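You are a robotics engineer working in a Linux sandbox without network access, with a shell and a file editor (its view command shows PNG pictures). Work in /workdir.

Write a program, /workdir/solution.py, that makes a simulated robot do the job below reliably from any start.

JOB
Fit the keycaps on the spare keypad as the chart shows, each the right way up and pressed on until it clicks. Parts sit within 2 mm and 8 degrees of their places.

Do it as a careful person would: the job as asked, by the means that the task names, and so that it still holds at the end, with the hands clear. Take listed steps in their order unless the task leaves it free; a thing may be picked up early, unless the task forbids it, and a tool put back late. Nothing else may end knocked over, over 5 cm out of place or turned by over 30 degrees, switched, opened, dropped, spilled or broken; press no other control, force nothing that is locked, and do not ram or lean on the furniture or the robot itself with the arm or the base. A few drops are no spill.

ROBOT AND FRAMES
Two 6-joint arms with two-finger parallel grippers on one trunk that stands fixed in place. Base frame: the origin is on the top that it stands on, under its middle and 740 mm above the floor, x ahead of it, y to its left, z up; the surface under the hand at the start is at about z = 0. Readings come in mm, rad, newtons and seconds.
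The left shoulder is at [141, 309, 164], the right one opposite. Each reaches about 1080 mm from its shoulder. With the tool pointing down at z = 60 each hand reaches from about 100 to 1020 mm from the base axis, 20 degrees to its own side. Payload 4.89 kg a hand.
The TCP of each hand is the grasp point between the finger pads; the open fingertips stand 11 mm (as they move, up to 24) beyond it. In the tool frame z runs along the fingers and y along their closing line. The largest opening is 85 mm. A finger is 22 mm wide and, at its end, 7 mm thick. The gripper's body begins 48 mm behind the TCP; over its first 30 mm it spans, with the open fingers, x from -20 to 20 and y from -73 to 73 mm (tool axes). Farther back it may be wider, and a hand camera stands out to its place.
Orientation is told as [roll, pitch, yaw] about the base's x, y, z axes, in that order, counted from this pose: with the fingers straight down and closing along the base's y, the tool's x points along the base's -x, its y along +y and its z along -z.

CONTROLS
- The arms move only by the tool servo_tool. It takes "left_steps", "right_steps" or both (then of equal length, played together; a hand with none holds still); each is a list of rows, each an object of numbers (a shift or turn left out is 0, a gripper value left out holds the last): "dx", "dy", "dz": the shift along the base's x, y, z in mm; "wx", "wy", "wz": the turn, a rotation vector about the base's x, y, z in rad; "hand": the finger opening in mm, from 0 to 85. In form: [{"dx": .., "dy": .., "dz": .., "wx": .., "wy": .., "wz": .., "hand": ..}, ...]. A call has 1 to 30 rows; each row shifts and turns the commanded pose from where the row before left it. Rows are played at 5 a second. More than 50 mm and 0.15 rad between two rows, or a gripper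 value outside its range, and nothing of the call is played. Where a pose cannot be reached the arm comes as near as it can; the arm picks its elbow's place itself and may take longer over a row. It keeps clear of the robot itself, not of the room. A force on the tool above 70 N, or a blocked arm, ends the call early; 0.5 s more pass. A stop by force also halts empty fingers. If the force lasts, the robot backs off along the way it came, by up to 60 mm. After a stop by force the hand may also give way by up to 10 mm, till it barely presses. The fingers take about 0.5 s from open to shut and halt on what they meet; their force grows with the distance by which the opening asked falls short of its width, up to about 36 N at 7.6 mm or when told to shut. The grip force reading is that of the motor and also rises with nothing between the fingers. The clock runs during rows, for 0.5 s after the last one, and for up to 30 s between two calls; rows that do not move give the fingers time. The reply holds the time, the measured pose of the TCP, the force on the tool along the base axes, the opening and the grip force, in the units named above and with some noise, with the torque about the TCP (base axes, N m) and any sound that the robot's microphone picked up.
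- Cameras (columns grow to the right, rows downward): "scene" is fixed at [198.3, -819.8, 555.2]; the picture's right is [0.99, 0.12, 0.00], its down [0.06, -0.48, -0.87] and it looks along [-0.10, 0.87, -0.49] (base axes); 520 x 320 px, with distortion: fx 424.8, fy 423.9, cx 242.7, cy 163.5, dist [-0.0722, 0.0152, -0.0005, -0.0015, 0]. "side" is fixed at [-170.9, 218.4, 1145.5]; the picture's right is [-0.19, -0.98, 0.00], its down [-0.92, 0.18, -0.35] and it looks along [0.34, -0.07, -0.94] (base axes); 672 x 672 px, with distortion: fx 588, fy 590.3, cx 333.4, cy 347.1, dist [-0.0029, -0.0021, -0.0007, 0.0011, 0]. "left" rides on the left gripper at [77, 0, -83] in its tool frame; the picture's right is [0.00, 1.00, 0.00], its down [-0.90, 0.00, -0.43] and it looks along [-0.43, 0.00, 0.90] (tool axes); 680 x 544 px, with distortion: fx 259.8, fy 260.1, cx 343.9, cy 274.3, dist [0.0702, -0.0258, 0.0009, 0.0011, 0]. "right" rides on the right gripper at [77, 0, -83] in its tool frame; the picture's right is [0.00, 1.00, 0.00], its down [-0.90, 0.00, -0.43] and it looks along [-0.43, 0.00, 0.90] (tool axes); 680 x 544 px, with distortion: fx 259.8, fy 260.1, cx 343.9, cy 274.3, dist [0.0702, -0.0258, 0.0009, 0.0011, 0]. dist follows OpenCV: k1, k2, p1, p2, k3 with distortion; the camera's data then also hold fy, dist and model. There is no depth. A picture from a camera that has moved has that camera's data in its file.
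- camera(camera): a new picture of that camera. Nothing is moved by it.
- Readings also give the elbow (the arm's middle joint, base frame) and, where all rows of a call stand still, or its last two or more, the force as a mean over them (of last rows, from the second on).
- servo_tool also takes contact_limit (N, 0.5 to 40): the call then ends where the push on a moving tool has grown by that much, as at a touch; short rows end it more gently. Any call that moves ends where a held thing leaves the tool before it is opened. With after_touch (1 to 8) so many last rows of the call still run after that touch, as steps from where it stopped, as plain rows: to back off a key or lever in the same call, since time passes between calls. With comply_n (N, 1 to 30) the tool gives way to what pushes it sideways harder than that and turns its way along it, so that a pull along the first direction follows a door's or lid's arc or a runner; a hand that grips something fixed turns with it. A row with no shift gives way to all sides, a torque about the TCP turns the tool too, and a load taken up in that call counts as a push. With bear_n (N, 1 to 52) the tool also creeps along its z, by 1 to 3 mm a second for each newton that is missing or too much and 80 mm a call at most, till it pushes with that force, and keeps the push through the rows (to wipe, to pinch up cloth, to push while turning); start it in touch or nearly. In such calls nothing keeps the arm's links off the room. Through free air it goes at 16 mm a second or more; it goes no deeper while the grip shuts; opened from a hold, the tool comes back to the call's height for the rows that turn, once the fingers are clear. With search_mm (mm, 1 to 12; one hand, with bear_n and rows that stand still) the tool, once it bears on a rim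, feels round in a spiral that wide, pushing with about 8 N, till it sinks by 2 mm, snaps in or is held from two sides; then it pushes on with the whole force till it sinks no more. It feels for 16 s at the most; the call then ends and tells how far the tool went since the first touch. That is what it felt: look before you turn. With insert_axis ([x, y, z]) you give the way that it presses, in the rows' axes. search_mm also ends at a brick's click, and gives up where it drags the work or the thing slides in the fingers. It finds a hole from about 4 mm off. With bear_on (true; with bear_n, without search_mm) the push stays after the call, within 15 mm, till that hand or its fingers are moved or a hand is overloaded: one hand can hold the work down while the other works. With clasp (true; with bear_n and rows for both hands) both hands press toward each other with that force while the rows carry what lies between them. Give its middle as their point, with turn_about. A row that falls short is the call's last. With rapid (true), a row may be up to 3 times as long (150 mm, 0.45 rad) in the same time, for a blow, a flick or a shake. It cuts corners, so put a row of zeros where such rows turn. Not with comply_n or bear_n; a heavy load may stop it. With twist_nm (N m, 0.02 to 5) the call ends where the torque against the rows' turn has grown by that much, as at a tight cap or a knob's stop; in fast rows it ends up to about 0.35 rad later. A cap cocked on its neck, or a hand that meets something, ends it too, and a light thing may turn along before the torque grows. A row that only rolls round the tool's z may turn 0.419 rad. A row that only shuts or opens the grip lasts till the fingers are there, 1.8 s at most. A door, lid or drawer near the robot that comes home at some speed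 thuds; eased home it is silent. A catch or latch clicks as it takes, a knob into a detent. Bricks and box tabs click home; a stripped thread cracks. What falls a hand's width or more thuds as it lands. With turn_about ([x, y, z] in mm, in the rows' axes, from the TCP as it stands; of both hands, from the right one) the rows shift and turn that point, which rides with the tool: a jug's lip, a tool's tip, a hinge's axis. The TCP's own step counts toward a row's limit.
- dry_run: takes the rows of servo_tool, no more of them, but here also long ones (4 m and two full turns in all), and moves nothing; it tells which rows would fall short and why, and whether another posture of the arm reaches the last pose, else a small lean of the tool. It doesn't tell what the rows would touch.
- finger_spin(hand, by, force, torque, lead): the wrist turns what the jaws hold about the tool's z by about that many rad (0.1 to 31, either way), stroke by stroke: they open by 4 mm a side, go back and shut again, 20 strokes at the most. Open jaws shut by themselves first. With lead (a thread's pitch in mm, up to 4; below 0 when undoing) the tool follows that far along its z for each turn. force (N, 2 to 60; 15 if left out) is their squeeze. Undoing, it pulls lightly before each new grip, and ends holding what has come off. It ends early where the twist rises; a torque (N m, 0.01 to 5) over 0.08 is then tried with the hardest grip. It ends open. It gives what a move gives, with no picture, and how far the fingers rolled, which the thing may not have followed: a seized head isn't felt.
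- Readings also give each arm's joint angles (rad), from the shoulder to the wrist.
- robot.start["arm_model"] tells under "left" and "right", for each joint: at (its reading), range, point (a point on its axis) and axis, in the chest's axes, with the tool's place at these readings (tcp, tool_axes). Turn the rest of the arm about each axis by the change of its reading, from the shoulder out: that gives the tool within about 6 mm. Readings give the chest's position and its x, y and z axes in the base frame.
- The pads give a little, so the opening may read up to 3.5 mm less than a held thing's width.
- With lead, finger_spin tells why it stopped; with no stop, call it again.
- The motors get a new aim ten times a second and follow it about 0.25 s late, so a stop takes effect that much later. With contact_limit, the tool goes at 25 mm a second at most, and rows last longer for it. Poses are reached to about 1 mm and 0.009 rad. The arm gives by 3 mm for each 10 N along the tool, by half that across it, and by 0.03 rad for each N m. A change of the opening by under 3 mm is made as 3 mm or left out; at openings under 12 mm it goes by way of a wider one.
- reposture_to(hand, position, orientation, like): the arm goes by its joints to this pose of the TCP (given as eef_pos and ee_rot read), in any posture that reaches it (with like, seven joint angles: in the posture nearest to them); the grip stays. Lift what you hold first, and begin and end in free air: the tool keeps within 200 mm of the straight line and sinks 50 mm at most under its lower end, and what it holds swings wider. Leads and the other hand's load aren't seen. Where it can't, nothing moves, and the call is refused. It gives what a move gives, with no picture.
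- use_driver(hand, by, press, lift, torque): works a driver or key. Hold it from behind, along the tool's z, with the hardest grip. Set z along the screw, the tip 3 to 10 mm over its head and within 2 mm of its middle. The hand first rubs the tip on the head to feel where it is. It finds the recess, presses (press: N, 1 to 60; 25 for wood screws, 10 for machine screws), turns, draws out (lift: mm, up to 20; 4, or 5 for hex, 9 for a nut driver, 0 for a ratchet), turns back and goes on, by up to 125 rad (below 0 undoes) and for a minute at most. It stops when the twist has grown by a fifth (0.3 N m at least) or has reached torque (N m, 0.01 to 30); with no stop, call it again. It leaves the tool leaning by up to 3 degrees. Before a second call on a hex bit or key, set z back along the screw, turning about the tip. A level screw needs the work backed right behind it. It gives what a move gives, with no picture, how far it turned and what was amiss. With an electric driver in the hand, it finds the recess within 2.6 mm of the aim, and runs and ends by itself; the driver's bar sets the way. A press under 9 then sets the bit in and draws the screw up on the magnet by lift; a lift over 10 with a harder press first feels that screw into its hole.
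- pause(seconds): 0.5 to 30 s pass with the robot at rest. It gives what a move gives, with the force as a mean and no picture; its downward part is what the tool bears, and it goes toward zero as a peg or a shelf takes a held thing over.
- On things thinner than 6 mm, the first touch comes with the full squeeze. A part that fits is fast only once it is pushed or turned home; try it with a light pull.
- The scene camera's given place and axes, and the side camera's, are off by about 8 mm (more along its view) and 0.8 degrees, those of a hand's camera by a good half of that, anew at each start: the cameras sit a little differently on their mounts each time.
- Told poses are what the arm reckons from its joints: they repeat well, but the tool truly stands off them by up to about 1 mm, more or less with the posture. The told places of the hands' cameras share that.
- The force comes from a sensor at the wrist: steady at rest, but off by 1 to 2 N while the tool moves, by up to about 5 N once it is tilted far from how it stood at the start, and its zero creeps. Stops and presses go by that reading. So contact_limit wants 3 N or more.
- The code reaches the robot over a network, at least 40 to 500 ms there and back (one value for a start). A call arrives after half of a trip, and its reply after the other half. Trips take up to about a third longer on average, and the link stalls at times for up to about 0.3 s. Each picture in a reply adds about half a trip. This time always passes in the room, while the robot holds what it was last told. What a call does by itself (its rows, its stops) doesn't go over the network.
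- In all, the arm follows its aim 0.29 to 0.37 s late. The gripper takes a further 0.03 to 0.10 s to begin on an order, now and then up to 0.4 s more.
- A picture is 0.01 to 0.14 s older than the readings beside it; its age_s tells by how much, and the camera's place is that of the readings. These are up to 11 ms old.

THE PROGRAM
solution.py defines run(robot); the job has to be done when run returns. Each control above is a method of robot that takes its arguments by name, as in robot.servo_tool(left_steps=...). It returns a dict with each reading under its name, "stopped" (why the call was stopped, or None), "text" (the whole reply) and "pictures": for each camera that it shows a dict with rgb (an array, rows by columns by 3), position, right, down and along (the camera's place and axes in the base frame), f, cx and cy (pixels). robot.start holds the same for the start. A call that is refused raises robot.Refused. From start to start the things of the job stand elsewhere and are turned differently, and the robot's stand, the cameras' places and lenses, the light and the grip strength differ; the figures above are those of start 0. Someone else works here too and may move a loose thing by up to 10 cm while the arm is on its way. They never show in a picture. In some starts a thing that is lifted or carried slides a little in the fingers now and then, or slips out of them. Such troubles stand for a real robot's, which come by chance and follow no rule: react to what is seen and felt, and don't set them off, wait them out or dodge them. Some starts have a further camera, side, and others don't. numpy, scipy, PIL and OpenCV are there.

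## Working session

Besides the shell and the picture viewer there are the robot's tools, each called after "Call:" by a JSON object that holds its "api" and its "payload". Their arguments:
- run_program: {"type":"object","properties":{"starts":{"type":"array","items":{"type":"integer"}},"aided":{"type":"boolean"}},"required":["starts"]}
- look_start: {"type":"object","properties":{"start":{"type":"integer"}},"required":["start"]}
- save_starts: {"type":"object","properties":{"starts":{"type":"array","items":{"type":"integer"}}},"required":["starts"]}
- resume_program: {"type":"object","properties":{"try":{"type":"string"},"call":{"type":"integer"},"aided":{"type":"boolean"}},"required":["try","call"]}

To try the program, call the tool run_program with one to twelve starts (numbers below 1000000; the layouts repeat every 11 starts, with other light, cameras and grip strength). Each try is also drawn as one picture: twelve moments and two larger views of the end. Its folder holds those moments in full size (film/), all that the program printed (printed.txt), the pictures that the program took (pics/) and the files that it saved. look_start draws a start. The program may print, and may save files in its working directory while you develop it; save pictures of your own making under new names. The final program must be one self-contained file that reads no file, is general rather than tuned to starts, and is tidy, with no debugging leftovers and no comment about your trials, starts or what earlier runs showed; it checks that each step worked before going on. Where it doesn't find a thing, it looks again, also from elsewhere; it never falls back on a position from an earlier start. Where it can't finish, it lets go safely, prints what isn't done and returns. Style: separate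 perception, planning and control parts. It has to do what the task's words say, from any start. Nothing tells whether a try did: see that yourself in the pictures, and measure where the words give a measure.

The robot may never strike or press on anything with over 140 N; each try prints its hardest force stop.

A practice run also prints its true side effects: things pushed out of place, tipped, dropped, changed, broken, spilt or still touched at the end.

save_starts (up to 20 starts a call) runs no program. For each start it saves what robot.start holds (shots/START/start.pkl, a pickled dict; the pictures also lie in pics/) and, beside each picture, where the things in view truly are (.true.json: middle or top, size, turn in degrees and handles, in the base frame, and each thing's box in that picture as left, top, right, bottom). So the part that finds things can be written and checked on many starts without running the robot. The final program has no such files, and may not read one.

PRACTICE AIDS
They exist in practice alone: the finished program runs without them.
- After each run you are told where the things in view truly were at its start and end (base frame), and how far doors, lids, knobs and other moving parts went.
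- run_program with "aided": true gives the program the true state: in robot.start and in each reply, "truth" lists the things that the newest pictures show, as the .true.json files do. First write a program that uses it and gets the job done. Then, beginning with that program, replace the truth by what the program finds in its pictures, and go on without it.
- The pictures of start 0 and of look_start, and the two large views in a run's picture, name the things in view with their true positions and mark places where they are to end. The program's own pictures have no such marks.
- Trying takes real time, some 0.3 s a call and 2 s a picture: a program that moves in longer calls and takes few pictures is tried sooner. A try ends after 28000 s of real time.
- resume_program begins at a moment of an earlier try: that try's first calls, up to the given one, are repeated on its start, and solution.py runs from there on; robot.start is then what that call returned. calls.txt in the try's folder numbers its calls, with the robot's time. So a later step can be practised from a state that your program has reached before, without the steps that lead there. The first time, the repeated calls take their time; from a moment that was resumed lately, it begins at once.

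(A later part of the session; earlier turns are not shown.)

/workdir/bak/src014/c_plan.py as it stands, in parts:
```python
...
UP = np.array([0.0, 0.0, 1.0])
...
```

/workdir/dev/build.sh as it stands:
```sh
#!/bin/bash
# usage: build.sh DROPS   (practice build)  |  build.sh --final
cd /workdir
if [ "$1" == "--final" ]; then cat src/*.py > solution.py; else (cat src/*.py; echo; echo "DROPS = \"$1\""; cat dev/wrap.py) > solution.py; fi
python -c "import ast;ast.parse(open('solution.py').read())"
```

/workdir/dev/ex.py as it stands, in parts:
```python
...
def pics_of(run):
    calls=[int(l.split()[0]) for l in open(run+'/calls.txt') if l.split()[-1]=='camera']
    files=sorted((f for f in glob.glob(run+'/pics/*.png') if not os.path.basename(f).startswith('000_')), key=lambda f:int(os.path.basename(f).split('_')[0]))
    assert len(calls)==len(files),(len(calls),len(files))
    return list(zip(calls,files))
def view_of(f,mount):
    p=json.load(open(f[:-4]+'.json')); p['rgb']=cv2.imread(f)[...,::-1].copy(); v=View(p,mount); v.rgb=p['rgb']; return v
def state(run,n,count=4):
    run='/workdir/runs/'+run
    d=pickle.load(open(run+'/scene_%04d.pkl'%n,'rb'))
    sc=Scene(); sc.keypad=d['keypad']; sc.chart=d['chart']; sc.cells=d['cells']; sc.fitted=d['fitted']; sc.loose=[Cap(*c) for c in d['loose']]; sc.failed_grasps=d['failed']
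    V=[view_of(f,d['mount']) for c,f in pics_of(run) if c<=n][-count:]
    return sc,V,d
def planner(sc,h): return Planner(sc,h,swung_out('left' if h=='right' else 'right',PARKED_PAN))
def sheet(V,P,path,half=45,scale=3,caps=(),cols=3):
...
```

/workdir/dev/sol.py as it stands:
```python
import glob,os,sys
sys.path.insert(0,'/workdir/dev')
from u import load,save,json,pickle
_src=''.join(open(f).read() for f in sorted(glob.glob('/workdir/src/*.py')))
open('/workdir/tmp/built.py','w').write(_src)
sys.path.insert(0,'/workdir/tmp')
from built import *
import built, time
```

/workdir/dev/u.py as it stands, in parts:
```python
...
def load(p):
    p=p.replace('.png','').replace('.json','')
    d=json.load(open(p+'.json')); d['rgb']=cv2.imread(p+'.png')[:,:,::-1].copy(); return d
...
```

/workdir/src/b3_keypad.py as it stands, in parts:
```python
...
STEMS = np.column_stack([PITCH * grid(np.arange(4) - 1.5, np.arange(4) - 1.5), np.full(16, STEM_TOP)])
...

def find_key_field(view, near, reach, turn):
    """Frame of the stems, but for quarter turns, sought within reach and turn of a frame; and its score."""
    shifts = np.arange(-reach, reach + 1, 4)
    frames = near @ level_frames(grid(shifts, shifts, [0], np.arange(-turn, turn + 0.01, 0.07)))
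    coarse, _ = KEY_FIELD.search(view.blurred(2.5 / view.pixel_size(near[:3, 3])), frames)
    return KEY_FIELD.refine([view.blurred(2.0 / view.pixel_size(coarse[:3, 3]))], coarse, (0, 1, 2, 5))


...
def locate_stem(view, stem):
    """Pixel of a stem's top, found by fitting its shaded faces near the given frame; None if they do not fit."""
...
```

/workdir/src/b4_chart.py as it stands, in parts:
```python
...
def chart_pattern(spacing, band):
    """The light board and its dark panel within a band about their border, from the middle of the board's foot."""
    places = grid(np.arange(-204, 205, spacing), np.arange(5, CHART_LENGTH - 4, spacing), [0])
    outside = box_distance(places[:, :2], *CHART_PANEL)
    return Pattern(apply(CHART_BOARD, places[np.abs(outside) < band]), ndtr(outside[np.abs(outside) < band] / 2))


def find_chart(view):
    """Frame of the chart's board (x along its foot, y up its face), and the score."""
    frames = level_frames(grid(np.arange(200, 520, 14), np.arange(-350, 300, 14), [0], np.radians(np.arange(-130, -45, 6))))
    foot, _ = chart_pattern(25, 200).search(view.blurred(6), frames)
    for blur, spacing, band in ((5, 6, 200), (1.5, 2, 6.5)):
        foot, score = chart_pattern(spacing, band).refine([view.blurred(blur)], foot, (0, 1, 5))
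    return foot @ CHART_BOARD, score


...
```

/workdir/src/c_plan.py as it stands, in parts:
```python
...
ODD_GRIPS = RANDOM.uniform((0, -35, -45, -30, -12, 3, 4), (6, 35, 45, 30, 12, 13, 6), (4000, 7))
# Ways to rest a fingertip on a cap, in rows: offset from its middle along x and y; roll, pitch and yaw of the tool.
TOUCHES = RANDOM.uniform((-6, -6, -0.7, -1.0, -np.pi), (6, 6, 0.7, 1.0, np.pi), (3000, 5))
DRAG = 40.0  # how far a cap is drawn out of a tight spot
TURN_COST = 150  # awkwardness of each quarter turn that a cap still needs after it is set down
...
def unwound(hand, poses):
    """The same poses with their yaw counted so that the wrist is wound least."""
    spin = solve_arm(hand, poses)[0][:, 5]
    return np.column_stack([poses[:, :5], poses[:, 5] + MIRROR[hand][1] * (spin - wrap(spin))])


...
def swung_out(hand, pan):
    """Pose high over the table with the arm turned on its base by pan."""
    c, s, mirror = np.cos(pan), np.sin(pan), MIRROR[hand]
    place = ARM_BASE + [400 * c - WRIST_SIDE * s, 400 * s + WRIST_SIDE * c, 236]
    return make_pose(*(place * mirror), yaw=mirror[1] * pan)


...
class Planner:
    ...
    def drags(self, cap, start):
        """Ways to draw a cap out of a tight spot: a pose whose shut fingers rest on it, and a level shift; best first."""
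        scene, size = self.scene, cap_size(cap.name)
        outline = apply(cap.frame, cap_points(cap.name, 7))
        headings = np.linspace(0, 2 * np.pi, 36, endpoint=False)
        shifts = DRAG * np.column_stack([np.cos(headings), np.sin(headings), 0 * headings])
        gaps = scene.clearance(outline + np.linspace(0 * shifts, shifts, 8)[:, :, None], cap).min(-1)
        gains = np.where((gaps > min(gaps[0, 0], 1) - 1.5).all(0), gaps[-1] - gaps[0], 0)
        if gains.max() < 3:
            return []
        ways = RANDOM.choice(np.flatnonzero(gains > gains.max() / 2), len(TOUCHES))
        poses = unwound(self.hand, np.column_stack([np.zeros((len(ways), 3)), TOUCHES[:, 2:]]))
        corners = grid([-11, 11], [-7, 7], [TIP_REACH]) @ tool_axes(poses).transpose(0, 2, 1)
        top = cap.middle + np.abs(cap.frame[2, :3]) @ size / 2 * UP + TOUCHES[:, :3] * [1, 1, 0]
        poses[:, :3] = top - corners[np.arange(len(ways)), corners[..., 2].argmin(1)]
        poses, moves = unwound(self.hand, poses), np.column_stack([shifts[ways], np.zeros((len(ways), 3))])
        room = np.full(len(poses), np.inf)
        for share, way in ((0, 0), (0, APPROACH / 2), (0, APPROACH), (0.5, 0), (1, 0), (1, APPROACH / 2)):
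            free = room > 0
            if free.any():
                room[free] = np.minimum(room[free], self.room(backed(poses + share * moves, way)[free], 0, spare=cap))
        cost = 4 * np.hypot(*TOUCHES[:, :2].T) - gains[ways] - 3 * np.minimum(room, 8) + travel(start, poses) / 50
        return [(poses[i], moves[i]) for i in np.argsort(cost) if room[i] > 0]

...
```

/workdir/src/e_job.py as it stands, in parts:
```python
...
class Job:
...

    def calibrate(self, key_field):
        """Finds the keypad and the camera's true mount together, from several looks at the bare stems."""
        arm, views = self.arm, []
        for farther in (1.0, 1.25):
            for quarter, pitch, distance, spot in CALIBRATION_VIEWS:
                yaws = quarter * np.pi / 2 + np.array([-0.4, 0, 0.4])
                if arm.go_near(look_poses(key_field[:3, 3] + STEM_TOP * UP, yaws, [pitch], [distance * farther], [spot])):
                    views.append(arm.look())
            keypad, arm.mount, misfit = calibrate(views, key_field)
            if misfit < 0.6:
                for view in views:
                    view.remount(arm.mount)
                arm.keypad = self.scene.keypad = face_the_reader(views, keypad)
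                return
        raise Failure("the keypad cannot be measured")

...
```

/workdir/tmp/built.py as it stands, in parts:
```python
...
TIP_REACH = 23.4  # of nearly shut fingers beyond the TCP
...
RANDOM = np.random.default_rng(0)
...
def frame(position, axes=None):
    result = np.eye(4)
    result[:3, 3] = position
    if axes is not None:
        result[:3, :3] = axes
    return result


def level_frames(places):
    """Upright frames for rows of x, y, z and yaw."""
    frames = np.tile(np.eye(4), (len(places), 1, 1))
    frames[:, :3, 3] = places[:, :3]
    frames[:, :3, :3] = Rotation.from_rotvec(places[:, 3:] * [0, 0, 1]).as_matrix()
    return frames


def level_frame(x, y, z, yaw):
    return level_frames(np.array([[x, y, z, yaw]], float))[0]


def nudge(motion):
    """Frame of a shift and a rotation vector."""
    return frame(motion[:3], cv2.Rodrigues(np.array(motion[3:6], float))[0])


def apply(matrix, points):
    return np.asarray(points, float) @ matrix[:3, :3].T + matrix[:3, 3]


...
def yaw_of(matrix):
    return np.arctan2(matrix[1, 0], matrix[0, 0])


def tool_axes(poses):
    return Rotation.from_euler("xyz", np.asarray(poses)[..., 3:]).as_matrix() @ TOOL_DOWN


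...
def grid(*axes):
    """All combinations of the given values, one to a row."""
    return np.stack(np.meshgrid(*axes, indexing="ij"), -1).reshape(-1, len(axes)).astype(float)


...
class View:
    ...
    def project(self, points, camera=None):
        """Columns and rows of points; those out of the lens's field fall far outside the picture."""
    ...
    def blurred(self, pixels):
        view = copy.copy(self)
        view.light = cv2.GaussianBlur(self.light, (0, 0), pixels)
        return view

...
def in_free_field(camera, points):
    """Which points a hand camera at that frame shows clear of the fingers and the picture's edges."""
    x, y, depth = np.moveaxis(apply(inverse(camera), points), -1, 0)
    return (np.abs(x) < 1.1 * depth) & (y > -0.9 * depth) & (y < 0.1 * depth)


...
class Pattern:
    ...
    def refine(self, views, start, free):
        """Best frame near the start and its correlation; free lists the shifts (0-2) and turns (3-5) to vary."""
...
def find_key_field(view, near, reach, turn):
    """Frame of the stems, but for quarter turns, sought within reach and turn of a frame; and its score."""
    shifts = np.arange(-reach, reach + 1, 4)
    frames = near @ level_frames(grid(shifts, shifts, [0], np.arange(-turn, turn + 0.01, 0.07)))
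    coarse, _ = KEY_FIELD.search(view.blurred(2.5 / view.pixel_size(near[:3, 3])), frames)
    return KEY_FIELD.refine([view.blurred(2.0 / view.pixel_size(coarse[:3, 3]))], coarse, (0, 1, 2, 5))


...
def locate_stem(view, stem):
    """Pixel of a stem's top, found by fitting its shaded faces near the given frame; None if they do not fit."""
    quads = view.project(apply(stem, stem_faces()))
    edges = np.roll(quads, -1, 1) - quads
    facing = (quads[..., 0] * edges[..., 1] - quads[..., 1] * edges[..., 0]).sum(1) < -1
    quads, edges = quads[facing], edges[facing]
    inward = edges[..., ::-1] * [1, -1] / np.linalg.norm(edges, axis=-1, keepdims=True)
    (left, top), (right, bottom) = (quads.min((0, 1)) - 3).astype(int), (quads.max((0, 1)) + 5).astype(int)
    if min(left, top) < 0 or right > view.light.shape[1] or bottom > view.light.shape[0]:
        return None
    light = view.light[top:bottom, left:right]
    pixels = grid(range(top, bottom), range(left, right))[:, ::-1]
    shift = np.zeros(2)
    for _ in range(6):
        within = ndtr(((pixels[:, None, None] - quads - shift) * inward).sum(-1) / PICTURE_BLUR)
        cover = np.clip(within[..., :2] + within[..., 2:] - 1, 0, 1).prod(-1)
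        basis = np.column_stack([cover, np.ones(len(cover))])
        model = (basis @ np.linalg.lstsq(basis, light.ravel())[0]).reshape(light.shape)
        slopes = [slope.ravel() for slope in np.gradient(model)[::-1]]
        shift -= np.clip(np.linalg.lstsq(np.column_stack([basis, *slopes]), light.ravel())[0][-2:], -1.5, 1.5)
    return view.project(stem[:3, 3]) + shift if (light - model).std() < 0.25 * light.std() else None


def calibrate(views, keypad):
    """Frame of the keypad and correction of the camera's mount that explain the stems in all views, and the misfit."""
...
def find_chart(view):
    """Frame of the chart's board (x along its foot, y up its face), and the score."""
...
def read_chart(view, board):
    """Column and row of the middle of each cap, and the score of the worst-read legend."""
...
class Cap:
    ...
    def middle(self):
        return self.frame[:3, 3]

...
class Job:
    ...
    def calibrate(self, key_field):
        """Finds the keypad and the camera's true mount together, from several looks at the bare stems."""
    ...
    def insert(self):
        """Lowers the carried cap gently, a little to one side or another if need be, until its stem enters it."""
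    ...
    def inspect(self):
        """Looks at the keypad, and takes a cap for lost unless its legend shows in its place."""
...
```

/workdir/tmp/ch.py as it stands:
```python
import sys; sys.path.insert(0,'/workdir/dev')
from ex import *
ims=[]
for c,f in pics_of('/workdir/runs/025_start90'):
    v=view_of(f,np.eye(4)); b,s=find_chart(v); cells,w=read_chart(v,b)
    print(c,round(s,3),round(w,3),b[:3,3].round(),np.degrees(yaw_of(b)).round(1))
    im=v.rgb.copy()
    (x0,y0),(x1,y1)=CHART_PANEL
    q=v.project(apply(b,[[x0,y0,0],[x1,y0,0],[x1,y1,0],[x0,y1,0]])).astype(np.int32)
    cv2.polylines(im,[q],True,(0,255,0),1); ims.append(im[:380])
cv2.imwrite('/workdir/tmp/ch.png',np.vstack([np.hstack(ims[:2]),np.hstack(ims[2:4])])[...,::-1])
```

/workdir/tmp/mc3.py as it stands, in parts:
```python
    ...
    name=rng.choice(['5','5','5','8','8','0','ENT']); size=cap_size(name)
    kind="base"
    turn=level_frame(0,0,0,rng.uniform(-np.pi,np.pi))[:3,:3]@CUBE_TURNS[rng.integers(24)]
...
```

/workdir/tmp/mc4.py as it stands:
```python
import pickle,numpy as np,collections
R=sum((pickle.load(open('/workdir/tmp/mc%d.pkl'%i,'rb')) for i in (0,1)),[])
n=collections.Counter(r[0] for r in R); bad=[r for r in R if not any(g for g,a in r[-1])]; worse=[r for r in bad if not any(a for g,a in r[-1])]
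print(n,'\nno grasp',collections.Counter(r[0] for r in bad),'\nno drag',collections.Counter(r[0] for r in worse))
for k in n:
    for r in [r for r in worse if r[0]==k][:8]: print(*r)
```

View /workdir/tmp/ch.png

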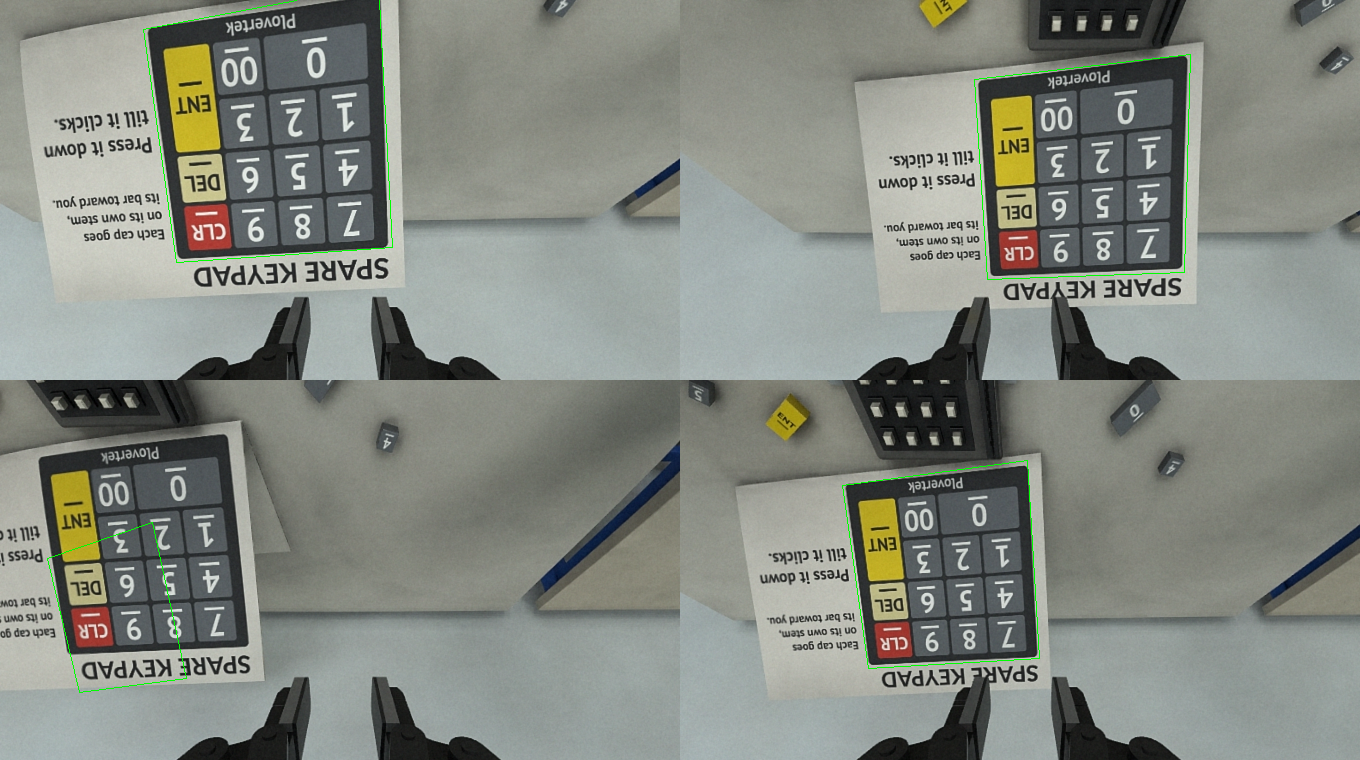

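```bash
cd /workdir && python - <<'E'
def sub(f,a,b):
    s=open(f).read(); assert s.count(a)==1,(f,a,s.count(a)); open(f,'w').write(s.replace(a,b))
sub('src/b4_chart.py','''    for blur, spacing, band in ((5, 6, 200), (1.5, 2, 6.5)):
        foot, score = chart_pattern(spacing, band).refine([view.blurred(blur)], foot, (0, 1, 5))
''','''    for blur, spacing, band, free in ((5, 6, 200, (0, 1, 5)), (3, 3, 12, range(6)), (1.5, 2, 6.5, range(6))):
        foot, score = chart_pattern(spacing, band).refine([view.blurred(blur)], foot, free)
''')
E
OMP_NUM_THREADS=1 python tmp/ch.py
cat > tmp/mounts.py <<'E'
import sys; sys.path.insert(0,'/workdir/dev')
from ex import *
M={}
for f in sorted(glob.glob('/workdir/runs/0[12]*/scene_*.pkl')):
    d=pickle.load(open(f,'rb')); M[(f.split('/')[3],d['hand'])]=d['mount']
T=np.array([m[:3,3] for m in M.values()]); R=np.degrees([Rotation.from_matrix(m[:3,:3]).as_rotvec() for m in M.values()])
print(len(M),'shift sd',T.std(0),'max',np.abs(T).max(0),'rot sd',R.std(0),'max',np.abs(R).max(0))
pickle.dump(M,open('/workdir/tmp/mounts.pkl','wb'))
print([k[0] for k in M if k[1]=='right'])
E
python tmp/mounts.py; sed -n 1,60p runs/023_start80/calls.txt | awk '{print $1,$NF}' | grep camera | tr '\n' ' '
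```

```text
13 0.947 0.837 [ 257. -189.   -2.] -83.3
16 0.953 0.823 [ 256. -188.   -3.] -84.1
19 0.406 0.223 [ 421. -352.  -23.] -74.9
22 0.963 0.825 [ 258. -188.   -3.] -83.7
31 shift sd [3.04 2.99 5.07] max [7.89 6.3  9.83] rot sd [0.24 0.3  0.28] max [0.63 0.8  0.64]
['016_start55', '016_start57', '016_start58', '016_start59', '016_start60', '022_start61', '022_start62', '022_start63', '022_start64', '022_start65', '022_start70', '023_start75', '023_start80', '025_start84', '025_start88']
13 camera 16 camera 19 camera 22 camera 25 camera 28 camera 33 camera 36 camera 39 camera 42 camera 45 camera 48 camera 
```

```bash
cd /workdir && cat > tmp/startup.py <<'E'
import sys; sys.path.insert(0,'/workdir/dev')
from ex import *
M=pickle.load(open('/workdir/tmp/mounts.pkl','rb')); part=int(sys.argv[1]); rng=np.random.default_rng(part)
for (run,hand),mount in [kv for kv in M.items() if kv[0][1]=='right'][part::2]:
    d=pickle.load(open(sorted(glob.glob('/workdir/runs/%s/scene_*.pkl'%run))[0],'rb'))
    P=[f for c,f in pics_of('/workdir/runs/'+run)][:8]
    v=view_of(P[0],mount); b,s=find_chart(v)
    line='%s cal chart %s d %s s %.2f |'%(run,b[:3,3].round(),(b[:3,3]-d['chart'][:3,3]).round(),s)
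    for k in range(3):
        e=rng.normal(size=6); e*=3.5/np.linalg.norm(e[:3]) if k==0 else 3.5/np.linalg.norm(e[3:]) if k==1 else 2
        err=nudge(e*[3,3,5,.0052,.0052,.0052])
        V=[view_of(f,mount) for f in P]
        for v in V: v.told=v.frame@err; v.frame=v.told
        b2,s=find_chart(V[0]); cells,w=read_chart(V[0],b2)
        field,ks=find_key_field(V[1],level_frame(180,0,0,0),160,np.pi/4)
        kf=level_frame(*field[:2,3],0,yaw_of(field))
        kp,m,mis=calibrate(V[2:8],kf)
        line+=' [%.2f %.2f %s %d; %.2f; %.2f %.1f]'%(s,w,'ok' if cells==d['cells'] else 'BAD',np.linalg.norm(b2[:3,3]-b[:3,3]),ks,mis,np.linalg.norm(kp[:2,3]-d['keypad'][:2,3]))
    print(line,flush=True)
E
export OMP_NUM_THREADS=1; (timeout 560 python tmp/startup.py 0 & timeout 560 python tmp/startup.py 1; wait)
```

```text
016_start57 cal chart [ 255. -186.    4.] d [ 1. -0. -1.] s 0.97 | [0.97 0.85 ok 23; 0.69; 2.71 9.7] [0.97 0.85 ok 10; 0.69; 0.18 0.6] [0.97 0.85 ok 8; 0.69; 0.18 0.6]
016_start55 cal chart [355. -55.   6.] d [-0.  0.  1.] s 0.99 | [0.99 0.87 ok 16; 1.00; 0.27 0.4] [0.99 0.87 ok 15; 1.00; 0.20 0.4] [0.99 0.87 ok 20; 1.00; 0.20 0.5]
016_start59 cal chart [338.  36.   5.] d [-0. -0.  0.] s 0.99 | [0.99 0.88 ok 5; 1.00; 0.24 0.1] [0.99 0.88 ok 59; 1.00; inf 60.3] [0.99 0.88 ok 23; 1.00; 4.06 13.6]
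016_start58 cal chart [351.  40.   5.] d [ 1.  0. -0.] s 0.99 | [0.99 0.87 ok 7; 1.00; 0.18 0.8] [0.99 0.87 ok 12; 1.00; 0.20 0.8] [0.99 0.87 ok 6; 1.00; 0.21 0.7]
022_start61 cal chart [ 303. -113.    4.] d [ 1.  0. -1.] s 0.98 | [0.98 0.85 ok 13; 1.00; 0.17 0.3] [0.98 0.84 ok 20; 1.00; 4.51 13.9] [0.98 0.84 ok 11; 1.00; 0.22 0.4]
016_start60 cal chart [360.  40.   6.] d [-1. -0.  1.] s 0.99 | [0.99 0.87 ok 15; 1.00; 0.27 0.3] [0.99 0.87 ok 14; 1.00; 0.21 0.2] [0.99 0.87 ok 19; 1.00; 2.70 0.3]
022_start63 cal chart [335. -34.   5.] d [0. 0. 0.] s 0.99 | [0.99 0.87 ok 11; 1.00; 0.18 0.2] [0.99 0.87 ok 13; 1.00; 0.17 0.2] [0.99 0.87 ok 18; 1.00; 0.15 0.2]
022_start62 cal chart [343.  40.   5.] d [ 0.  0. -0.] s 0.99 | [0.99 0.91 ok 17; 1.00; 0.20 0.1] [0.20 0.30 BAD 19; 0.42; inf 124.4] [0.99 0.91 ok 23; 1.00; 4.88 9.4]
022_start65 cal chart [352. -60.   5.] d [ 0.  0. -0.] s 0.99 | [0.99 0.86 ok 15; 1.00; 0.20 0.5] [0.99 0.86 ok 10; 1.00; 0.21 0.5] [0.99 0.86 ok 10; 1.00; 0.23 0.6]
022_start64 cal chart [364.  69.   5.] d [-0. -0.  0.] s 0.99 | [0.99 0.90 ok 18; 1.00; 0.19 0.1] [0.99 0.90 ok 19; 1.00; 2.81 0.2] [0.99 0.90 ok 7; 1.00; 0.21 0.2]
023_start75 cal chart [364.  69.   6.] d [-0. -0.  1.] s 0.99 | [0.99 0.87 ok 8; 1.00; 0.21 0.1] [0.99 0.87 ok 22; 1.00; 3.63 0.6] [0.99 0.87 ok 14; 1.00; 0.26 0.1]
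022_start70 cal chart [337.  35.   5.] d [ 1.  0. -0.] s 0.99 | [0.99 0.88 ok 13; 1.00; 0.23 0.2] [0.99 0.88 ok 11; 1.00; 0.20 0.2] [0.99 0.88 ok 12; 1.00; 0.24 0.3]
025_start84 cal chart [341.  40.   5.] d [ 1.  0. -0.] s 0.99 | [0.99 0.90 ok 12; 1.00; 0.23 0.3] [0.99 0.90 ok 10; 1.00; 0.20 0.2] [0.99 0.90 ok 34; 1.00; 1.95 24.1]
023_start80 cal chart [352.  39.   6.] d [-1. -0.  1.] s 0.99 | [0.99 0.85 ok 10; 1.00; 0.29 0.3] [0.99 0.85 ok 18; 1.00; 5.02 9.1] [0.99 0.85 ok 10; 1.00; 0.25 0.4]
025_start88 cal chart [355. -56.   6.] d [-0.  0.  1.] s 0.99 | [0.99 0.87 ok 15; 1.00; 3.26 1.2] [0.99 0.87 ok 9; 1.00; 0.19 1.1] [0.99 0.87 ok 13; 1.00; 0.20 1.2]
```

```bash
cd /workdir && python - <<'E'
def sub(f,a,b):
    s=open(f).read(); assert s.count(a)==1,(f,a,s.count(a)); open(f,'w').write(s.replace(a,b))
s=open('src/b3_keypad.py').read()
s=s[:s.index('def calibrate(')]+'''def sight_stems(view, keypad):
    """The stems that a view shows clearly, each with its pixel."""
    field, score = find_key_field(view, keypad, 48, 0.07)
    shown = STEMS[in_free_field(view.frame, apply(field, STEMS))] if score > 0.7 else []
    found = [(stem, locate_stem(view, field @ frame(stem))) for stem in shown]
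    return [(stem, pixel) for stem, pixel in found if pixel is not None]


def calibrate(views, keypad):
    """Frame of the keypad and correction of the camera's mount that explain the stems; None if too few views agree."""
    def unpack(values):
        return level_frame(*values[:2], 0, values[2]), nudge(values[3:])

    def misfits(values):
        field, mount = unpack(values)
        return [(view.project(apply(field, stems), view.told @ mount) - pixels).ravel() for view, stems, pixels in sightings]

    sightings = [(view, sight_stems(view, keypad)) for view in views]
    sightings = [(view, *map(np.array, zip(*found))) for view, found in sightings if len(found) >= 6]
    start = np.r_[keypad[:2, 3], yaw_of(keypad), np.zeros(6)]
    while len(sightings) >= 5:
        fit = least_squares(lambda values: np.concatenate(misfits(values)), start, loss="soft_l1", f_scale=0.5, x_scale="jac")
        errors = [np.abs(misfit).mean() for misfit in misfits(fit.x)]
        if max(errors) < 1:
            return unpack(fit.x)
        del sightings[np.argmax(errors)]
    return None

'''
open('src/b3_keypad.py','w').write(s)
sub('src/e_job.py','''        for farther in (1.0, 1.25):
''','''        for farther in (1.0, 1.25, 1.1):
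''')
sub('src/e_job.py','''            keypad, arm.mount, misfit = calibrate(views, key_field)
            if misfit < 0.6:
''','''            measured = calibrate(views, key_field)
            if measured is not None:
                keypad, arm.mount = measured
''')
sub('tmp/startup.py','''        kp,m,mis=calibrate(V[2:8],kf)
''','''        r=calibrate(V[2:8],kf); kp=r[0] if r else kf; mis=sum(len(sight_stems(v,kf))>=6 for v in V[2:8])*(1 if r else -1)
''')
sub('tmp/startup.py',"; %.2f %.1f]","; %d %.1f]")
E
export OMP_NUM_THREADS=1; (timeout 560 python tmp/startup.py 0 & timeout 560 python tmp/startup.py 1; wait) | cut -d'|' -f2
```

```text
 [0.97 0.85 ok 23; 0.69; 6 0.5] [0.97 0.85 ok 10; 0.69; 6 0.6] [0.97 0.85 ok 8; 0.69; 6 0.6]
 [0.99 0.87 ok 16; 1.00; 5 0.4] [0.99 0.87 ok 15; 1.00; 6 0.4] [0.99 0.87 ok 20; 1.00; 5 0.4]
 [0.99 0.88 ok 5; 1.00; 6 0.1] [0.99 0.88 ok 59; 1.00; -3 60.3] [0.99 0.88 ok 23; 1.00; 6 0.2]
 [0.99 0.87 ok 7; 1.00; 6 0.8] [0.99 0.87 ok 12; 1.00; 6 0.8] [0.99 0.87 ok 6; 1.00; 6 0.7]
 [0.98 0.85 ok 13; 1.00; 6 0.3] [0.98 0.84 ok 20; 1.00; 6 0.4] [0.98 0.84 ok 11; 1.00; 6 0.4]
 [0.99 0.87 ok 15; 1.00; 6 0.3] [0.99 0.87 ok 14; 1.00; 6 0.2] [0.99 0.87 ok 19; 1.00; 6 0.2]
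 [0.99 0.87 ok 11; 1.00; 6 0.2] [0.99 0.87 ok 13; 1.00; 6 0.2] [0.99 0.87 ok 18; 1.00; -4 5.4]
 [0.99 0.91 ok 17; 1.00; 6 0.1] [0.20 0.30 BAD 19; 0.42; 0 124.4] [0.99 0.91 ok 23; 1.00; 6 0.0]
 [0.99 0.86 ok 15; 1.00; 6 0.5] [0.99 0.86 ok 10; 1.00; 6 0.5] [0.99 0.86 ok 10; 1.00; 6 0.6]
 [0.99 0.90 ok 18; 1.00; 6 0.1] [0.99 0.90 ok 19; 1.00; 6 0.2] [0.99 0.90 ok 7; 1.00; 6 0.2]
 [0.99 0.87 ok 8; 1.00; 6 0.0] [0.99 0.87 ok 22; 1.00; -5 9.2] [0.99 0.87 ok 14; 1.00; 6 0.1]
 [0.99 0.88 ok 13; 1.00; 6 0.2] [0.99 0.88 ok 11; 1.00; 6 0.2] [0.99 0.88 ok 12; 1.00; 6 0.3]
 [0.99 0.90 ok 12; 1.00; 6 0.3] [0.99 0.90 ok 10; 1.00; 6 0.2] [0.99 0.90 ok 34; 1.00; -6 26.4]
 [0.99 0.85 ok 10; 1.00; 5 0.3] [0.99 0.85 ok 18; 1.00; -4 8.1] [0.99 0.85 ok 10; 1.00; 5 0.4]
 [0.99 0.87 ok 15; 1.00; 6 1.1] [0.99 0.87 ok 9; 1.00; 6 1.1] [0.99 0.87 ok 13; 1.00; 6 1.1]
```

```bash
cd /workdir && cat > tmp/startup2.py <<'E'
import sys; sys.path.insert(0,'/workdir/dev')
from ex import *
M=pickle.load(open('/workdir/tmp/mounts.pkl','rb')); part=int(sys.argv[1]); rng=np.random.default_rng(part+10)
n=bad=0;t0=time.time();cnt=collections.Counter()
for (run,hand),mount in [kv for kv in M.items() if kv[0][1]=='right'][part::2]:
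    d=pickle.load(open(sorted(glob.glob('/workdir/runs/%s/scene_*.pkl'%run))[0],'rb'))
    P=[f for c,f in pics_of('/workdir/runs/'+run)][:9]
    if run=='016_start57': P=P[1:]
    for k in range(7):
        e=np.clip(rng.normal(size=6)*2,-3.8,3.8)*[3,3,5,.0052,.0052,.0052]
        V=[view_of(f,mount) for f in P[:8]]
        for v in V: v.told=v.frame@nudge(e); v.frame=v.told
        field,ks=find_key_field(V[1],level_frame(180,200 if run=='016_start57x' else 0,0,0),160,np.pi/4)
        if ks<0.9: field=d['keypad']@frame(rng.normal(size=3)*8); field=field@level_frame(0,0,0,np.pi/2)
        kf=level_frame(*field[:2,3],0,yaw_of(field))
        r=calibrate(V[2:8],kf); n+=1
        S=[len(sight_stems(v,kf)) for v in V[2:8]]; cnt[sum(s>=6 for s in S)]+=1
        if r is None or np.linalg.norm(r[0][:2,3]-d['keypad'][:2,3])>1.5 or ks<0.9:
            bad+=1
            F=[find_key_field(v,kf,48,0.07) for v in V[2:8]]
            print(run,'ks %.2f'%ks,r is not None,e[:3].round(),np.degrees(e[3:]).round(1),S,[(round(float(s),2),*(f[:3,3]-d['keypad'][:3,3]).round().astype(int).tolist()) for f,s in F],flush=True)
print(n,bad,cnt,time.time()-t0)
E
export OMP_NUM_THREADS=1; (timeout 560 python tmp/startup2.py 0 & timeout 560 python tmp/startup2.py 1; wait)
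```

```text
016_start55 ks 1.00 False [ -1.   3. -10.] [-0.7 -0.5  0.4] [16, 4, 14, 8, 9, 15] [(1.0, 0, -3, 10), (0.87, -21, -2, 10), (0.96, 0, -4, 9), (0.99, 0, 1, 12), (0.88, -27, -1, 7), (1.0, 0, -5, 9)]
016_start58 ks 1.00 False [  4.  -1. -13.] [ 0.3 -0.2 -0.2] [16, 7, 15, 9, 9, 16] [(1.0, -7, 2, 11), (0.89, -27, -5, 11), (0.98, -5, -8, 8), (0.99, 5, -5, 13), (0.88, -26, 7, 6), (1.0, 2, 5, 12)]
022_start61 ks 1.00 False [-3. -9. 13.] [ 1.1 -0.5 -0.4] [15, 2, 8, 7, 11, 15] [(1.0, -7, -5, -15), (0.79, -24, -9, -10), (0.96, 2, -4, -12), (0.99, 7, -1, -11), (0.9, -29, 4, -14), (1.0, -9, 8, -14)]
016_start60 ks 1.00 False [ 10.  -4. -18.] [ 0.4 -0.  -0. ] [16, 6, 15, 8, 11, 16] [(1.0, -13, 9, 12), (0.89, -36, -9, 14), (0.99, -14, -10, 7), (0.99, 7, -14, 15), (0.9, -19, 16, 14), (1.0, 6, 11, 17)]
022_start64 ks 1.00 False [ -7.  -5. -19.] [-1.1 -0.  -0.9] [16, 6, 14, 16, 12, 15] [(1.0, -11, -5, 12), (0.72, -26, -36, 4), (0.96, 4, -15, 9), (0.99, 7, 9, 14), (0.87, -35, 6, 15), (1.0, -8, 1, 17)]
022_start64 ks 1.00 False [ -2.   0. -17.] [ 1.1 -0.5  0.1] [16, 11, 14, 12, 12, 11] [(1.0, -11, -1, 12), (0.87, -27, -8, 9), (0.96, -1, -14, 9), (0.86, -15, 8, 7), (0.87, -32, 8, 13), (0.82, -3, -21, 13)]
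022_start70 ks 1.00 False [  3.   7. -14.] [ 0.1  0.  -1. ] [16, 6, 8, 7, 6, 16] [(1.0, 0, 1, 16), (0.72, -30, -21, 5), (0.86, -2, -29, 16), (0.88, -24, -4, 18), (0.78, -25, 25, 10), (1.0, 4, -3, 14)]
023_start80 ks 1.00 False [  3.  -3. -19.] [ 0.2 -0.2 -0.3] [16, 0, 13, 4, 11, 15] [(1.0, -11, 0, 16), (0.73, -35, -31, 4), (0.96, -5, -13, 10), (0.89, -13, -7, 18), (0.84, 24, 11, 17), (1.0, 0, 6, 18)]
023_start80 ks 1.00 False [  4.   3. -16.] [ 0.1 -0.2  0.5] [16, 0, 13, 5, 4, 15] [(1.0, -4, 2, 16), (0.73, -34, -24, 4), (0.96, -6, -7, 12), (0.99, 3, -6, 18), (0.77, -27, 30, 5), (1.0, 4, 0, 17)]
025_start84 ks 1.00 False [  4.  -3. -19.] [-0.4  0.2  0.4] [16, 5, 14, 11, 9, 15] [(1.0, -9, 4, 16), (0.73, -36, -29, 5), (0.96, -8, -10, 10), (0.99, 7, -8, 17), (0.87, -25, 8, 11), (1.0, 3, 5, 18)]
023_start80 ks 1.00 False [ -2.   7. -11.] [-0.  -0.7 -0.9] [16, 11, 13, 5, 0, 15] [(1.0, 2, -7, 12), (0.98, 4, 1, 11), (0.96, 5, -4, 12), (0.99, -1, 5, 16), (0.85, -3, 18, 14), (1.0, -2, -6, 9)]
49 2 Counter({6: 45, 5: 4}) 196.20317912101746
023_start80 ks 1.00 False [  9.  -4. -19.] [-0.3 -0.1  0.6] [16, 0, 13, 5, 5, 11] [(1.0, -10, 8, 15), (0.73, -41, -28, 5), (0.96, -13, -10, 10), (0.99, 6, -13, 18), (0.75, -23, 38, 4), (0.8, 8, -16, 15)]
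023_start80 ks 1.00 False [-1. -6.  8.] [ 0.6 -0.2  0.1] [15, 2, 11, 5, 14, 15] [(1.0, -4, -1, -8), (0.98, -1, -4, -7), (0.95, 1, -1, -9), (0.99, 4, -3, -6), (0.99, 0, 3, -8), (1.0, -3, 5, -9)]
025_start88 ks 1.00 False [ 2. 11. -7.] [-0.3 -0.1  0.4] [16, 5, 14, 11, 9, 15] [(1.0, 8, 0, 11), (0.86, -24, 9, 7), (0.95, 0, 4, 11), (0.99, -9, 0, 12), (0.89, -21, -8, 7), (1.0, 6, -11, 7)]
025_start88 ks 1.00 False [  3.   5. -12.] [-0.5 -0.2  0. ] [16, 13, 10, 11, 6, 15] [(1.0, 0, 0, 13), (0.98, -3, 2, 12), (0.82, -3, -28, 11), (0.99, -3, -3, 15), (0.77, -25, 24, 4), (1.0, 4, -5, 12)]
56 13 Counter({6: 46, 5: 5, 4: 3, 3: 2}) 231.50693535804749
```

```bash
cd /workdir && python - <<'E'
def sub(f,a,b):
    s=open(f).read(); assert s.count(a)==1,(f,a,s.count(a)); open(f,'w').write(s.replace(a,b))
sub('src/b3_keypad.py','''def find_key_field(view, near, reach, turn):
    """Frame of the stems, but for quarter turns, sought within reach and turn of a frame; and its score."""
    shifts = np.arange(-reach, reach + 1, 4)
    frames = near @ level_frames(grid(shifts, shifts, [0], np.arange(-turn, turn + 0.01, 0.07)))
''','''def find_key_field(view, near, reach, turn, heights=(0,)):
    """Frame of the stems, but for quarter turns, sought within reach and turn of a frame; and its score."""
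    shifts = np.arange(-reach, reach + 1, 4)
    frames = near @ level_frames(grid(shifts, shifts, heights, np.arange(-turn, turn + 0.01, 0.07)))
''')
sub('src/b3_keypad.py','find_key_field(view, keypad, 48, 0.07)','find_key_field(view, keypad, 48, 0.07, range(-20, 21, 5))')
sub('tmp/startup2.py','find_key_field(v,kf,48,0.07)','find_key_field(v,kf,48,0.07,range(-20,21,5))')
E
export OMP_NUM_THREADS=1; (timeout 570 python tmp/startup2.py 0 & timeout 570 python tmp/startup2.py 1; wait)
```

```text
49 0 Counter({6: 49}) 273.2024669647217
023_start80 ks 1.00 False [-1. -6.  8.] [ 0.6 -0.2  0.1] [16, 3, 13, 5, 12, 15] [(1.0, -4, -1, -10), (0.98, 0, -5, -7), (0.96, 2, 0, -11), (0.99, 5, -3, -6), (0.99, 0, 3, -8), (1.0, -4, 5, -8)]
56 1 Counter({6: 49, 5: 6, 4: 1}) 322.57193064689636
```

```bash
cd /workdir && cat > tmp/stem.py <<'E'
import sys; sys.path.insert(0,'/workdir/dev')
from ex import *
import inspect
src=inspect.getsource(built.locate_stem).replace("return view.project(stem[:3, 3]) + shift if (light - model).std() < 0.25 * light.std() else None","return shift,(light - model).std()/light.std()")
exec(src)
M=pickle.load(open('/workdir/tmp/mounts.pkl','rb'))
for (run,hand),mount in [kv for kv in M.items() if kv[0][1]=='right']:
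    d=pickle.load(open(sorted(glob.glob('/workdir/runs/%s/scene_*.pkl'%run))[0],'rb'))
    P=[f for c,f in pics_of('/workdir/runs/'+run)][:9]
    if run=='016_start57': P=P[1:]
    line=run
    for f in P[2:8]:
        v=view_of(f,mount); field,s=find_key_field(v,d['keypad'],8,0.07)
        R=[locate_stem(v,d['keypad']@frame(st)) for st in STEMS[in_free_field(v.frame,apply(field,STEMS))]]
        R=[r for r in R if r]
        line+=' | %2d %.2f %.2f sh %.2f'%(len(R),*np.percentile([r[1] for r in R],[20,80]),np.linalg.norm(np.std([r[0] for r in R],0)))
    print(line)
    if run=='023_start80': sheet([view_of(f,mount) for f in P[2:8]],d['keypad'][:3,3]+[0,0,36],'/workdir/tmp/ch.png',half=110,scale=2)
E
OMP_NUM_THREADS=1 python tmp/stem.py
```

```text
016_start55 | 16 0.12 0.15 sh 0.22 | 15 0.13 0.27 sh 0.34 | 14 0.12 0.22 sh 0.30 | 16 0.17 0.28 sh 0.25 | 15 0.13 0.16 sh 0.21 | 15 0.13 0.18 sh 0.24
016_start57 | 16 0.11 0.13 sh 0.16 | 14 0.13 0.25 sh 0.26 | 16 0.10 0.17 sh 0.19 | 15 0.19 0.29 sh 0.24 | 15 0.12 0.18 sh 0.72 | 16 0.13 0.17 sh 0.28
016_start58 | 16 0.12 0.13 sh 0.34 | 15 0.13 0.29 sh 1.03 | 15 0.11 0.20 sh 0.45 | 16 0.16 0.27 sh 0.24 | 15 0.12 0.19 sh 1.08 | 16 0.12 0.14 sh 0.19
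016_start59 | 16 0.13 0.14 sh 0.21 | 15 0.13 0.25 sh 0.25 | 15 0.11 0.20 sh 0.30 | 16 0.18 0.29 sh 0.27 | 15 0.13 0.16 sh 0.23 | 16 0.13 0.15 sh 0.19
016_start60 | 16 0.12 0.14 sh 0.22 | 15 0.12 0.25 sh 0.15 | 15 0.11 0.19 sh 0.35 | 16 0.18 0.30 sh 0.17 | 15 0.12 0.16 sh 0.30 | 16 0.12 0.16 sh 0.15
022_start61 | 16 0.12 0.14 sh 0.20 | 15 0.13 0.25 sh 0.15 | 15 0.12 0.20 sh 0.28 | 16 0.18 0.29 sh 0.32 | 15 0.13 0.17 sh 0.07 | 15 0.13 0.16 sh 0.14
022_start62 | 16 0.12 0.14 sh 0.21 | 15 0.11 0.25 sh 0.16 | 14 0.11 0.21 sh 0.15 | 16 0.16 0.28 sh 0.19 | 15 0.12 0.16 sh 0.18 | 15 0.12 0.15 sh 0.14
022_start63 | 16 0.13 0.14 sh 0.18 | 15 0.14 0.26 sh 0.11 | 15 0.12 0.20 sh 0.16 | 16 0.19 0.31 sh 0.24 | 15 0.14 0.16 sh 0.19 | 16 0.13 0.16 sh 0.12
022_start64 | 16 0.11 0.13 sh 0.14 | 16 0.12 0.19 sh 0.15 | 14 0.10 0.19 sh 0.22 | 16 0.16 0.21 sh 0.18 | 16 0.12 0.16 sh 0.23 | 15 0.11 0.13 sh 0.24
022_start65 | 16 0.13 0.15 sh 0.20 | 15 0.12 0.26 sh 0.25 | 14 0.12 0.24 sh 0.15 | 16 0.16 0.27 sh 0.27 | 15 0.13 0.15 sh 0.53 | 15 0.13 0.16 sh 0.11
022_start70 | 16 0.11 0.13 sh 0.33 | 14 0.11 0.23 sh 0.40 | 15 0.10 0.22 sh 0.33 | 15 0.16 0.26 sh 0.22 | 15 0.11 0.15 sh 0.42 | 16 0.11 0.14 sh 0.37
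023_start75 | 16 0.13 0.15 sh 0.18 | 14 0.12 0.20 sh 0.13 | 14 0.12 0.22 sh 0.20 | 16 0.18 0.23 sh 0.20 | 15 0.13 0.18 sh 0.36 | 15 0.13 0.15 sh 0.27
023_start80 | 16 0.18 0.20 sh 0.44 | 15 0.16 0.28 sh 0.25 | 14 0.15 0.23 sh 0.31 | 16 0.22 0.31 sh 0.27 | 16 0.16 0.20 sh 0.36 | 15 0.17 0.19 sh 0.19
025_start84 | 16 0.12 0.14 sh 0.17 | 15 0.11 0.24 sh 0.19 | 14 0.10 0.20 sh 0.12 | 16 0.16 0.26 sh 0.19 | 16 0.12 0.16 sh 0.23 | 15 0.11 0.14 sh 0.12
025_start88 | 16 0.11 0.12 sh 0.19 | 15 0.11 0.24 sh 0.62 | 14 0.10 0.21 sh 1.10 | 16 0.16 0.28 sh 0.48 | 15 0.12 0.20 sh 0.73 | 15 0.11 0.15 sh 0.20
```

View /workdir/tmp/ch.png

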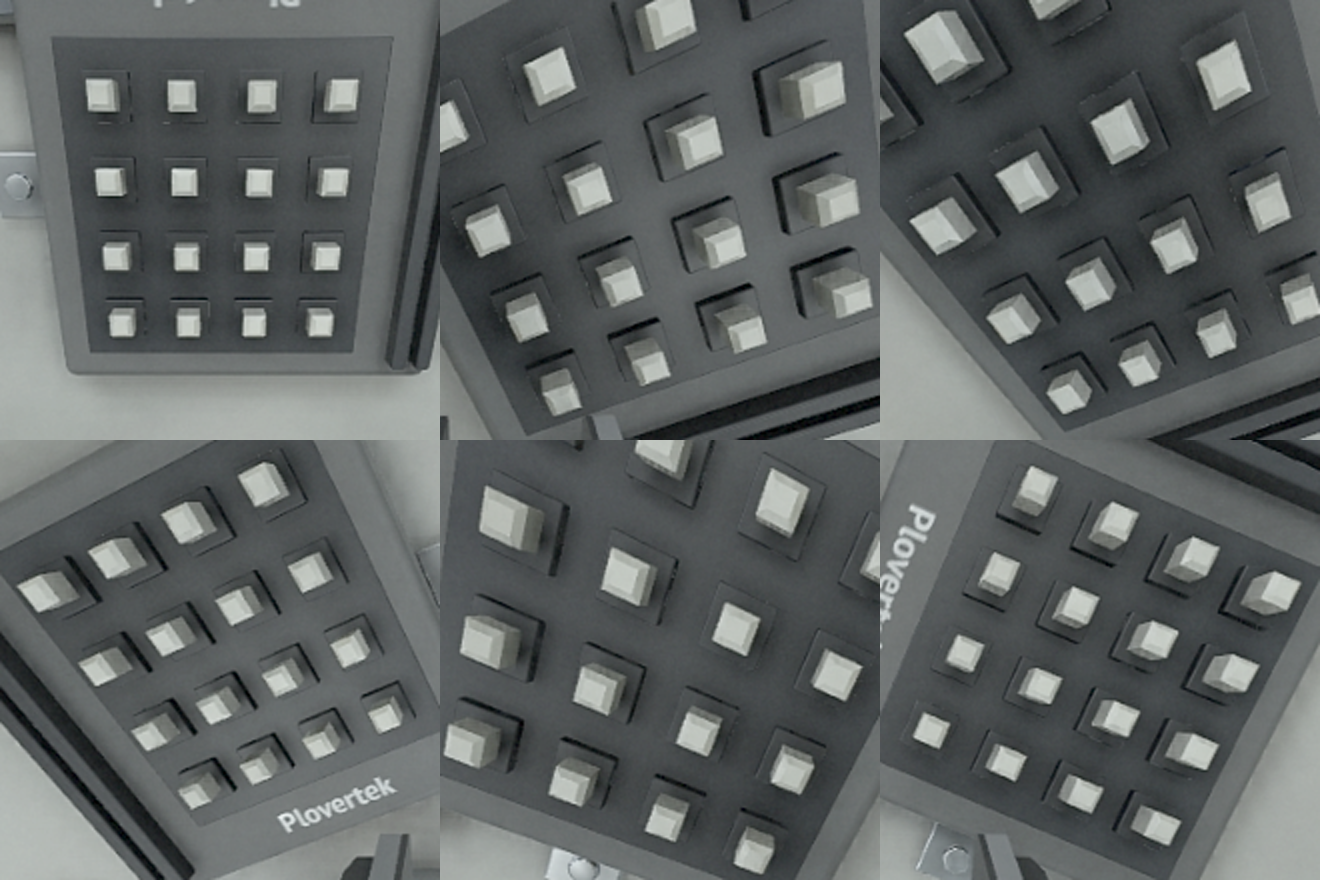

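```bash
cd /workdir && python - <<'E'
def sub(f,a,b):
    s=open(f).read(); assert s.count(a)==1,(f,a,s.count(a)); open(f,'w').write(s.replace(a,b))
sub('src/b3_keypad.py','< 0.25 * light.std()','< 0.35 * light.std()')
sub('src/c_plan.py','''# Ways to rest a fingertip on a cap, in rows: offset from its middle along x and y; roll, pitch and yaw of the tool.
TOUCHES = RANDOM.uniform((-6, -6, -0.7, -1.0, -np.pi), (6, 6, 0.7, 1.0, np.pi), (3000, 5))
''','''# Ways to rest a fingertip on a cap, in rows: over which point of it, from -1 to 1 along each axis; the tool's angles.
TOUCHES = RANDOM.uniform(-1, 1, (3000, 6)) * (1, 1, 1, 0.7, 1.0, np.pi)
''')
sub('src/c_plan.py','''        poses = unwound(self.hand, np.column_stack([np.zeros((len(ways), 3)), TOUCHES[:, 2:]]))
        corners = grid([-11, 11], [-7, 7], [TIP_REACH]) @ tool_axes(poses).transpose(0, 2, 1)
        top = cap.middle + np.abs(cap.frame[2, :3]) @ size / 2 * UP + TOUCHES[:, :3] * [1, 1, 0]
        poses[:, :3] = top - corners[np.arange(len(ways)), corners[..., 2].argmin(1)]
        poses, moves = unwound(self.hand, poses), np.column_stack([shifts[ways], np.zeros((len(ways), 3))])
''','''        offsets = (TOUCHES[:, :3] * (size / 2 - 4)) @ cap.frame[:3, :3].T * [1, 1, 0]
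        corners = grid([-11, 11], [-7, 7], [TIP_REACH]) @ tool_axes(TOUCHES).transpose(0, 2, 1)
        lowest = corners[np.arange(len(corners)), corners[..., 2].argmin(1)]
        tops = offsets + [*cap.middle[:2], outline[:, 2].max()]
        poses = unwound(self.hand, np.column_stack([tops - lowest, TOUCHES[:, 3:]]))
        moves = np.column_stack([shifts[ways], np.zeros((len(ways), 3))])
''')
sub('src/c_plan.py','''cost = 4 * np.hypot(*TOUCHES[:, :2].T) - gains''','''cost = 3 * np.linalg.norm(offsets, axis=1) - gains''')
E
cat > tmp/z.py <<'E'
import sys; sys.path.insert(0,'/workdir/dev')
from ex import *
sc,V,d=state('025_start84',663,1)
sc.loose=[c for c in sc.loose if c.name!='8']
c=[c for c in sc.loose if c.name=='0'][0]; print(c.middle,np.degrees(yaw_of(c.frame)))
for h in('left','right'):
    P=planner(sc,h); t=time.time(); D=P.drags(c,swung_out(h,0)); print(h,len(D),time.time()-t)
    for p,m in D[:3]: print('  ',p[:3].round(),np.degrees(p[3:]).round(),m[:2].round())
E
OMP_NUM_THREADS=1 python tmp/z.py
sed -i 's/kind="base"/kind=rng.choice(["mast","mast","keypad","chart"])/; s/t0<150/t0<300/' tmp/mc3.py
export OMP_NUM_THREADS=1; (timeout 500 python tmp/mc3.py 0 & timeout 500 python tmp/mc3.py 1; wait); python tmp/mc4.py
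```

```text
[ 58.78 -11.57   7.  ] 85.0821850901388
left 2 0.7734715938568115
   [ 75. -22.  38.] [  1.  49. -45.] [ -0. -40.]
   [ 72. -34.  39.] [ 13.  47. -42.] [ -0. -40.]
right 0 0.6893792152404785
slot [(0, 127), (0, 75)]
base [(11, 0)]
Counter({'mast': 378, 'keypad': 211, 'chart': 196}) 
no grasp Counter({'mast': 17, 'keypad': 9}) 
no drag Counter({'mast': 1})
mast 5 [ 59. -17.  10.] {'mast': 1, 'keypad': 18} [(0, 0), (0, 0)]
```

```bash
cd /workdir && sed -i 's/RANDOM.uniform(-1, 1, (3000, 6))/RANDOM.uniform(-1, 1, (6000, 6))/' src/c_plan.py && sed -i 's/ok = {"B": (bs > 13) \& (bs < 17)/ok = {"B": (bs > 14) \& (bs < 24)/' dev/wrap.py && dev/build.sh BBSM && echo ok
```

```text
ok
```

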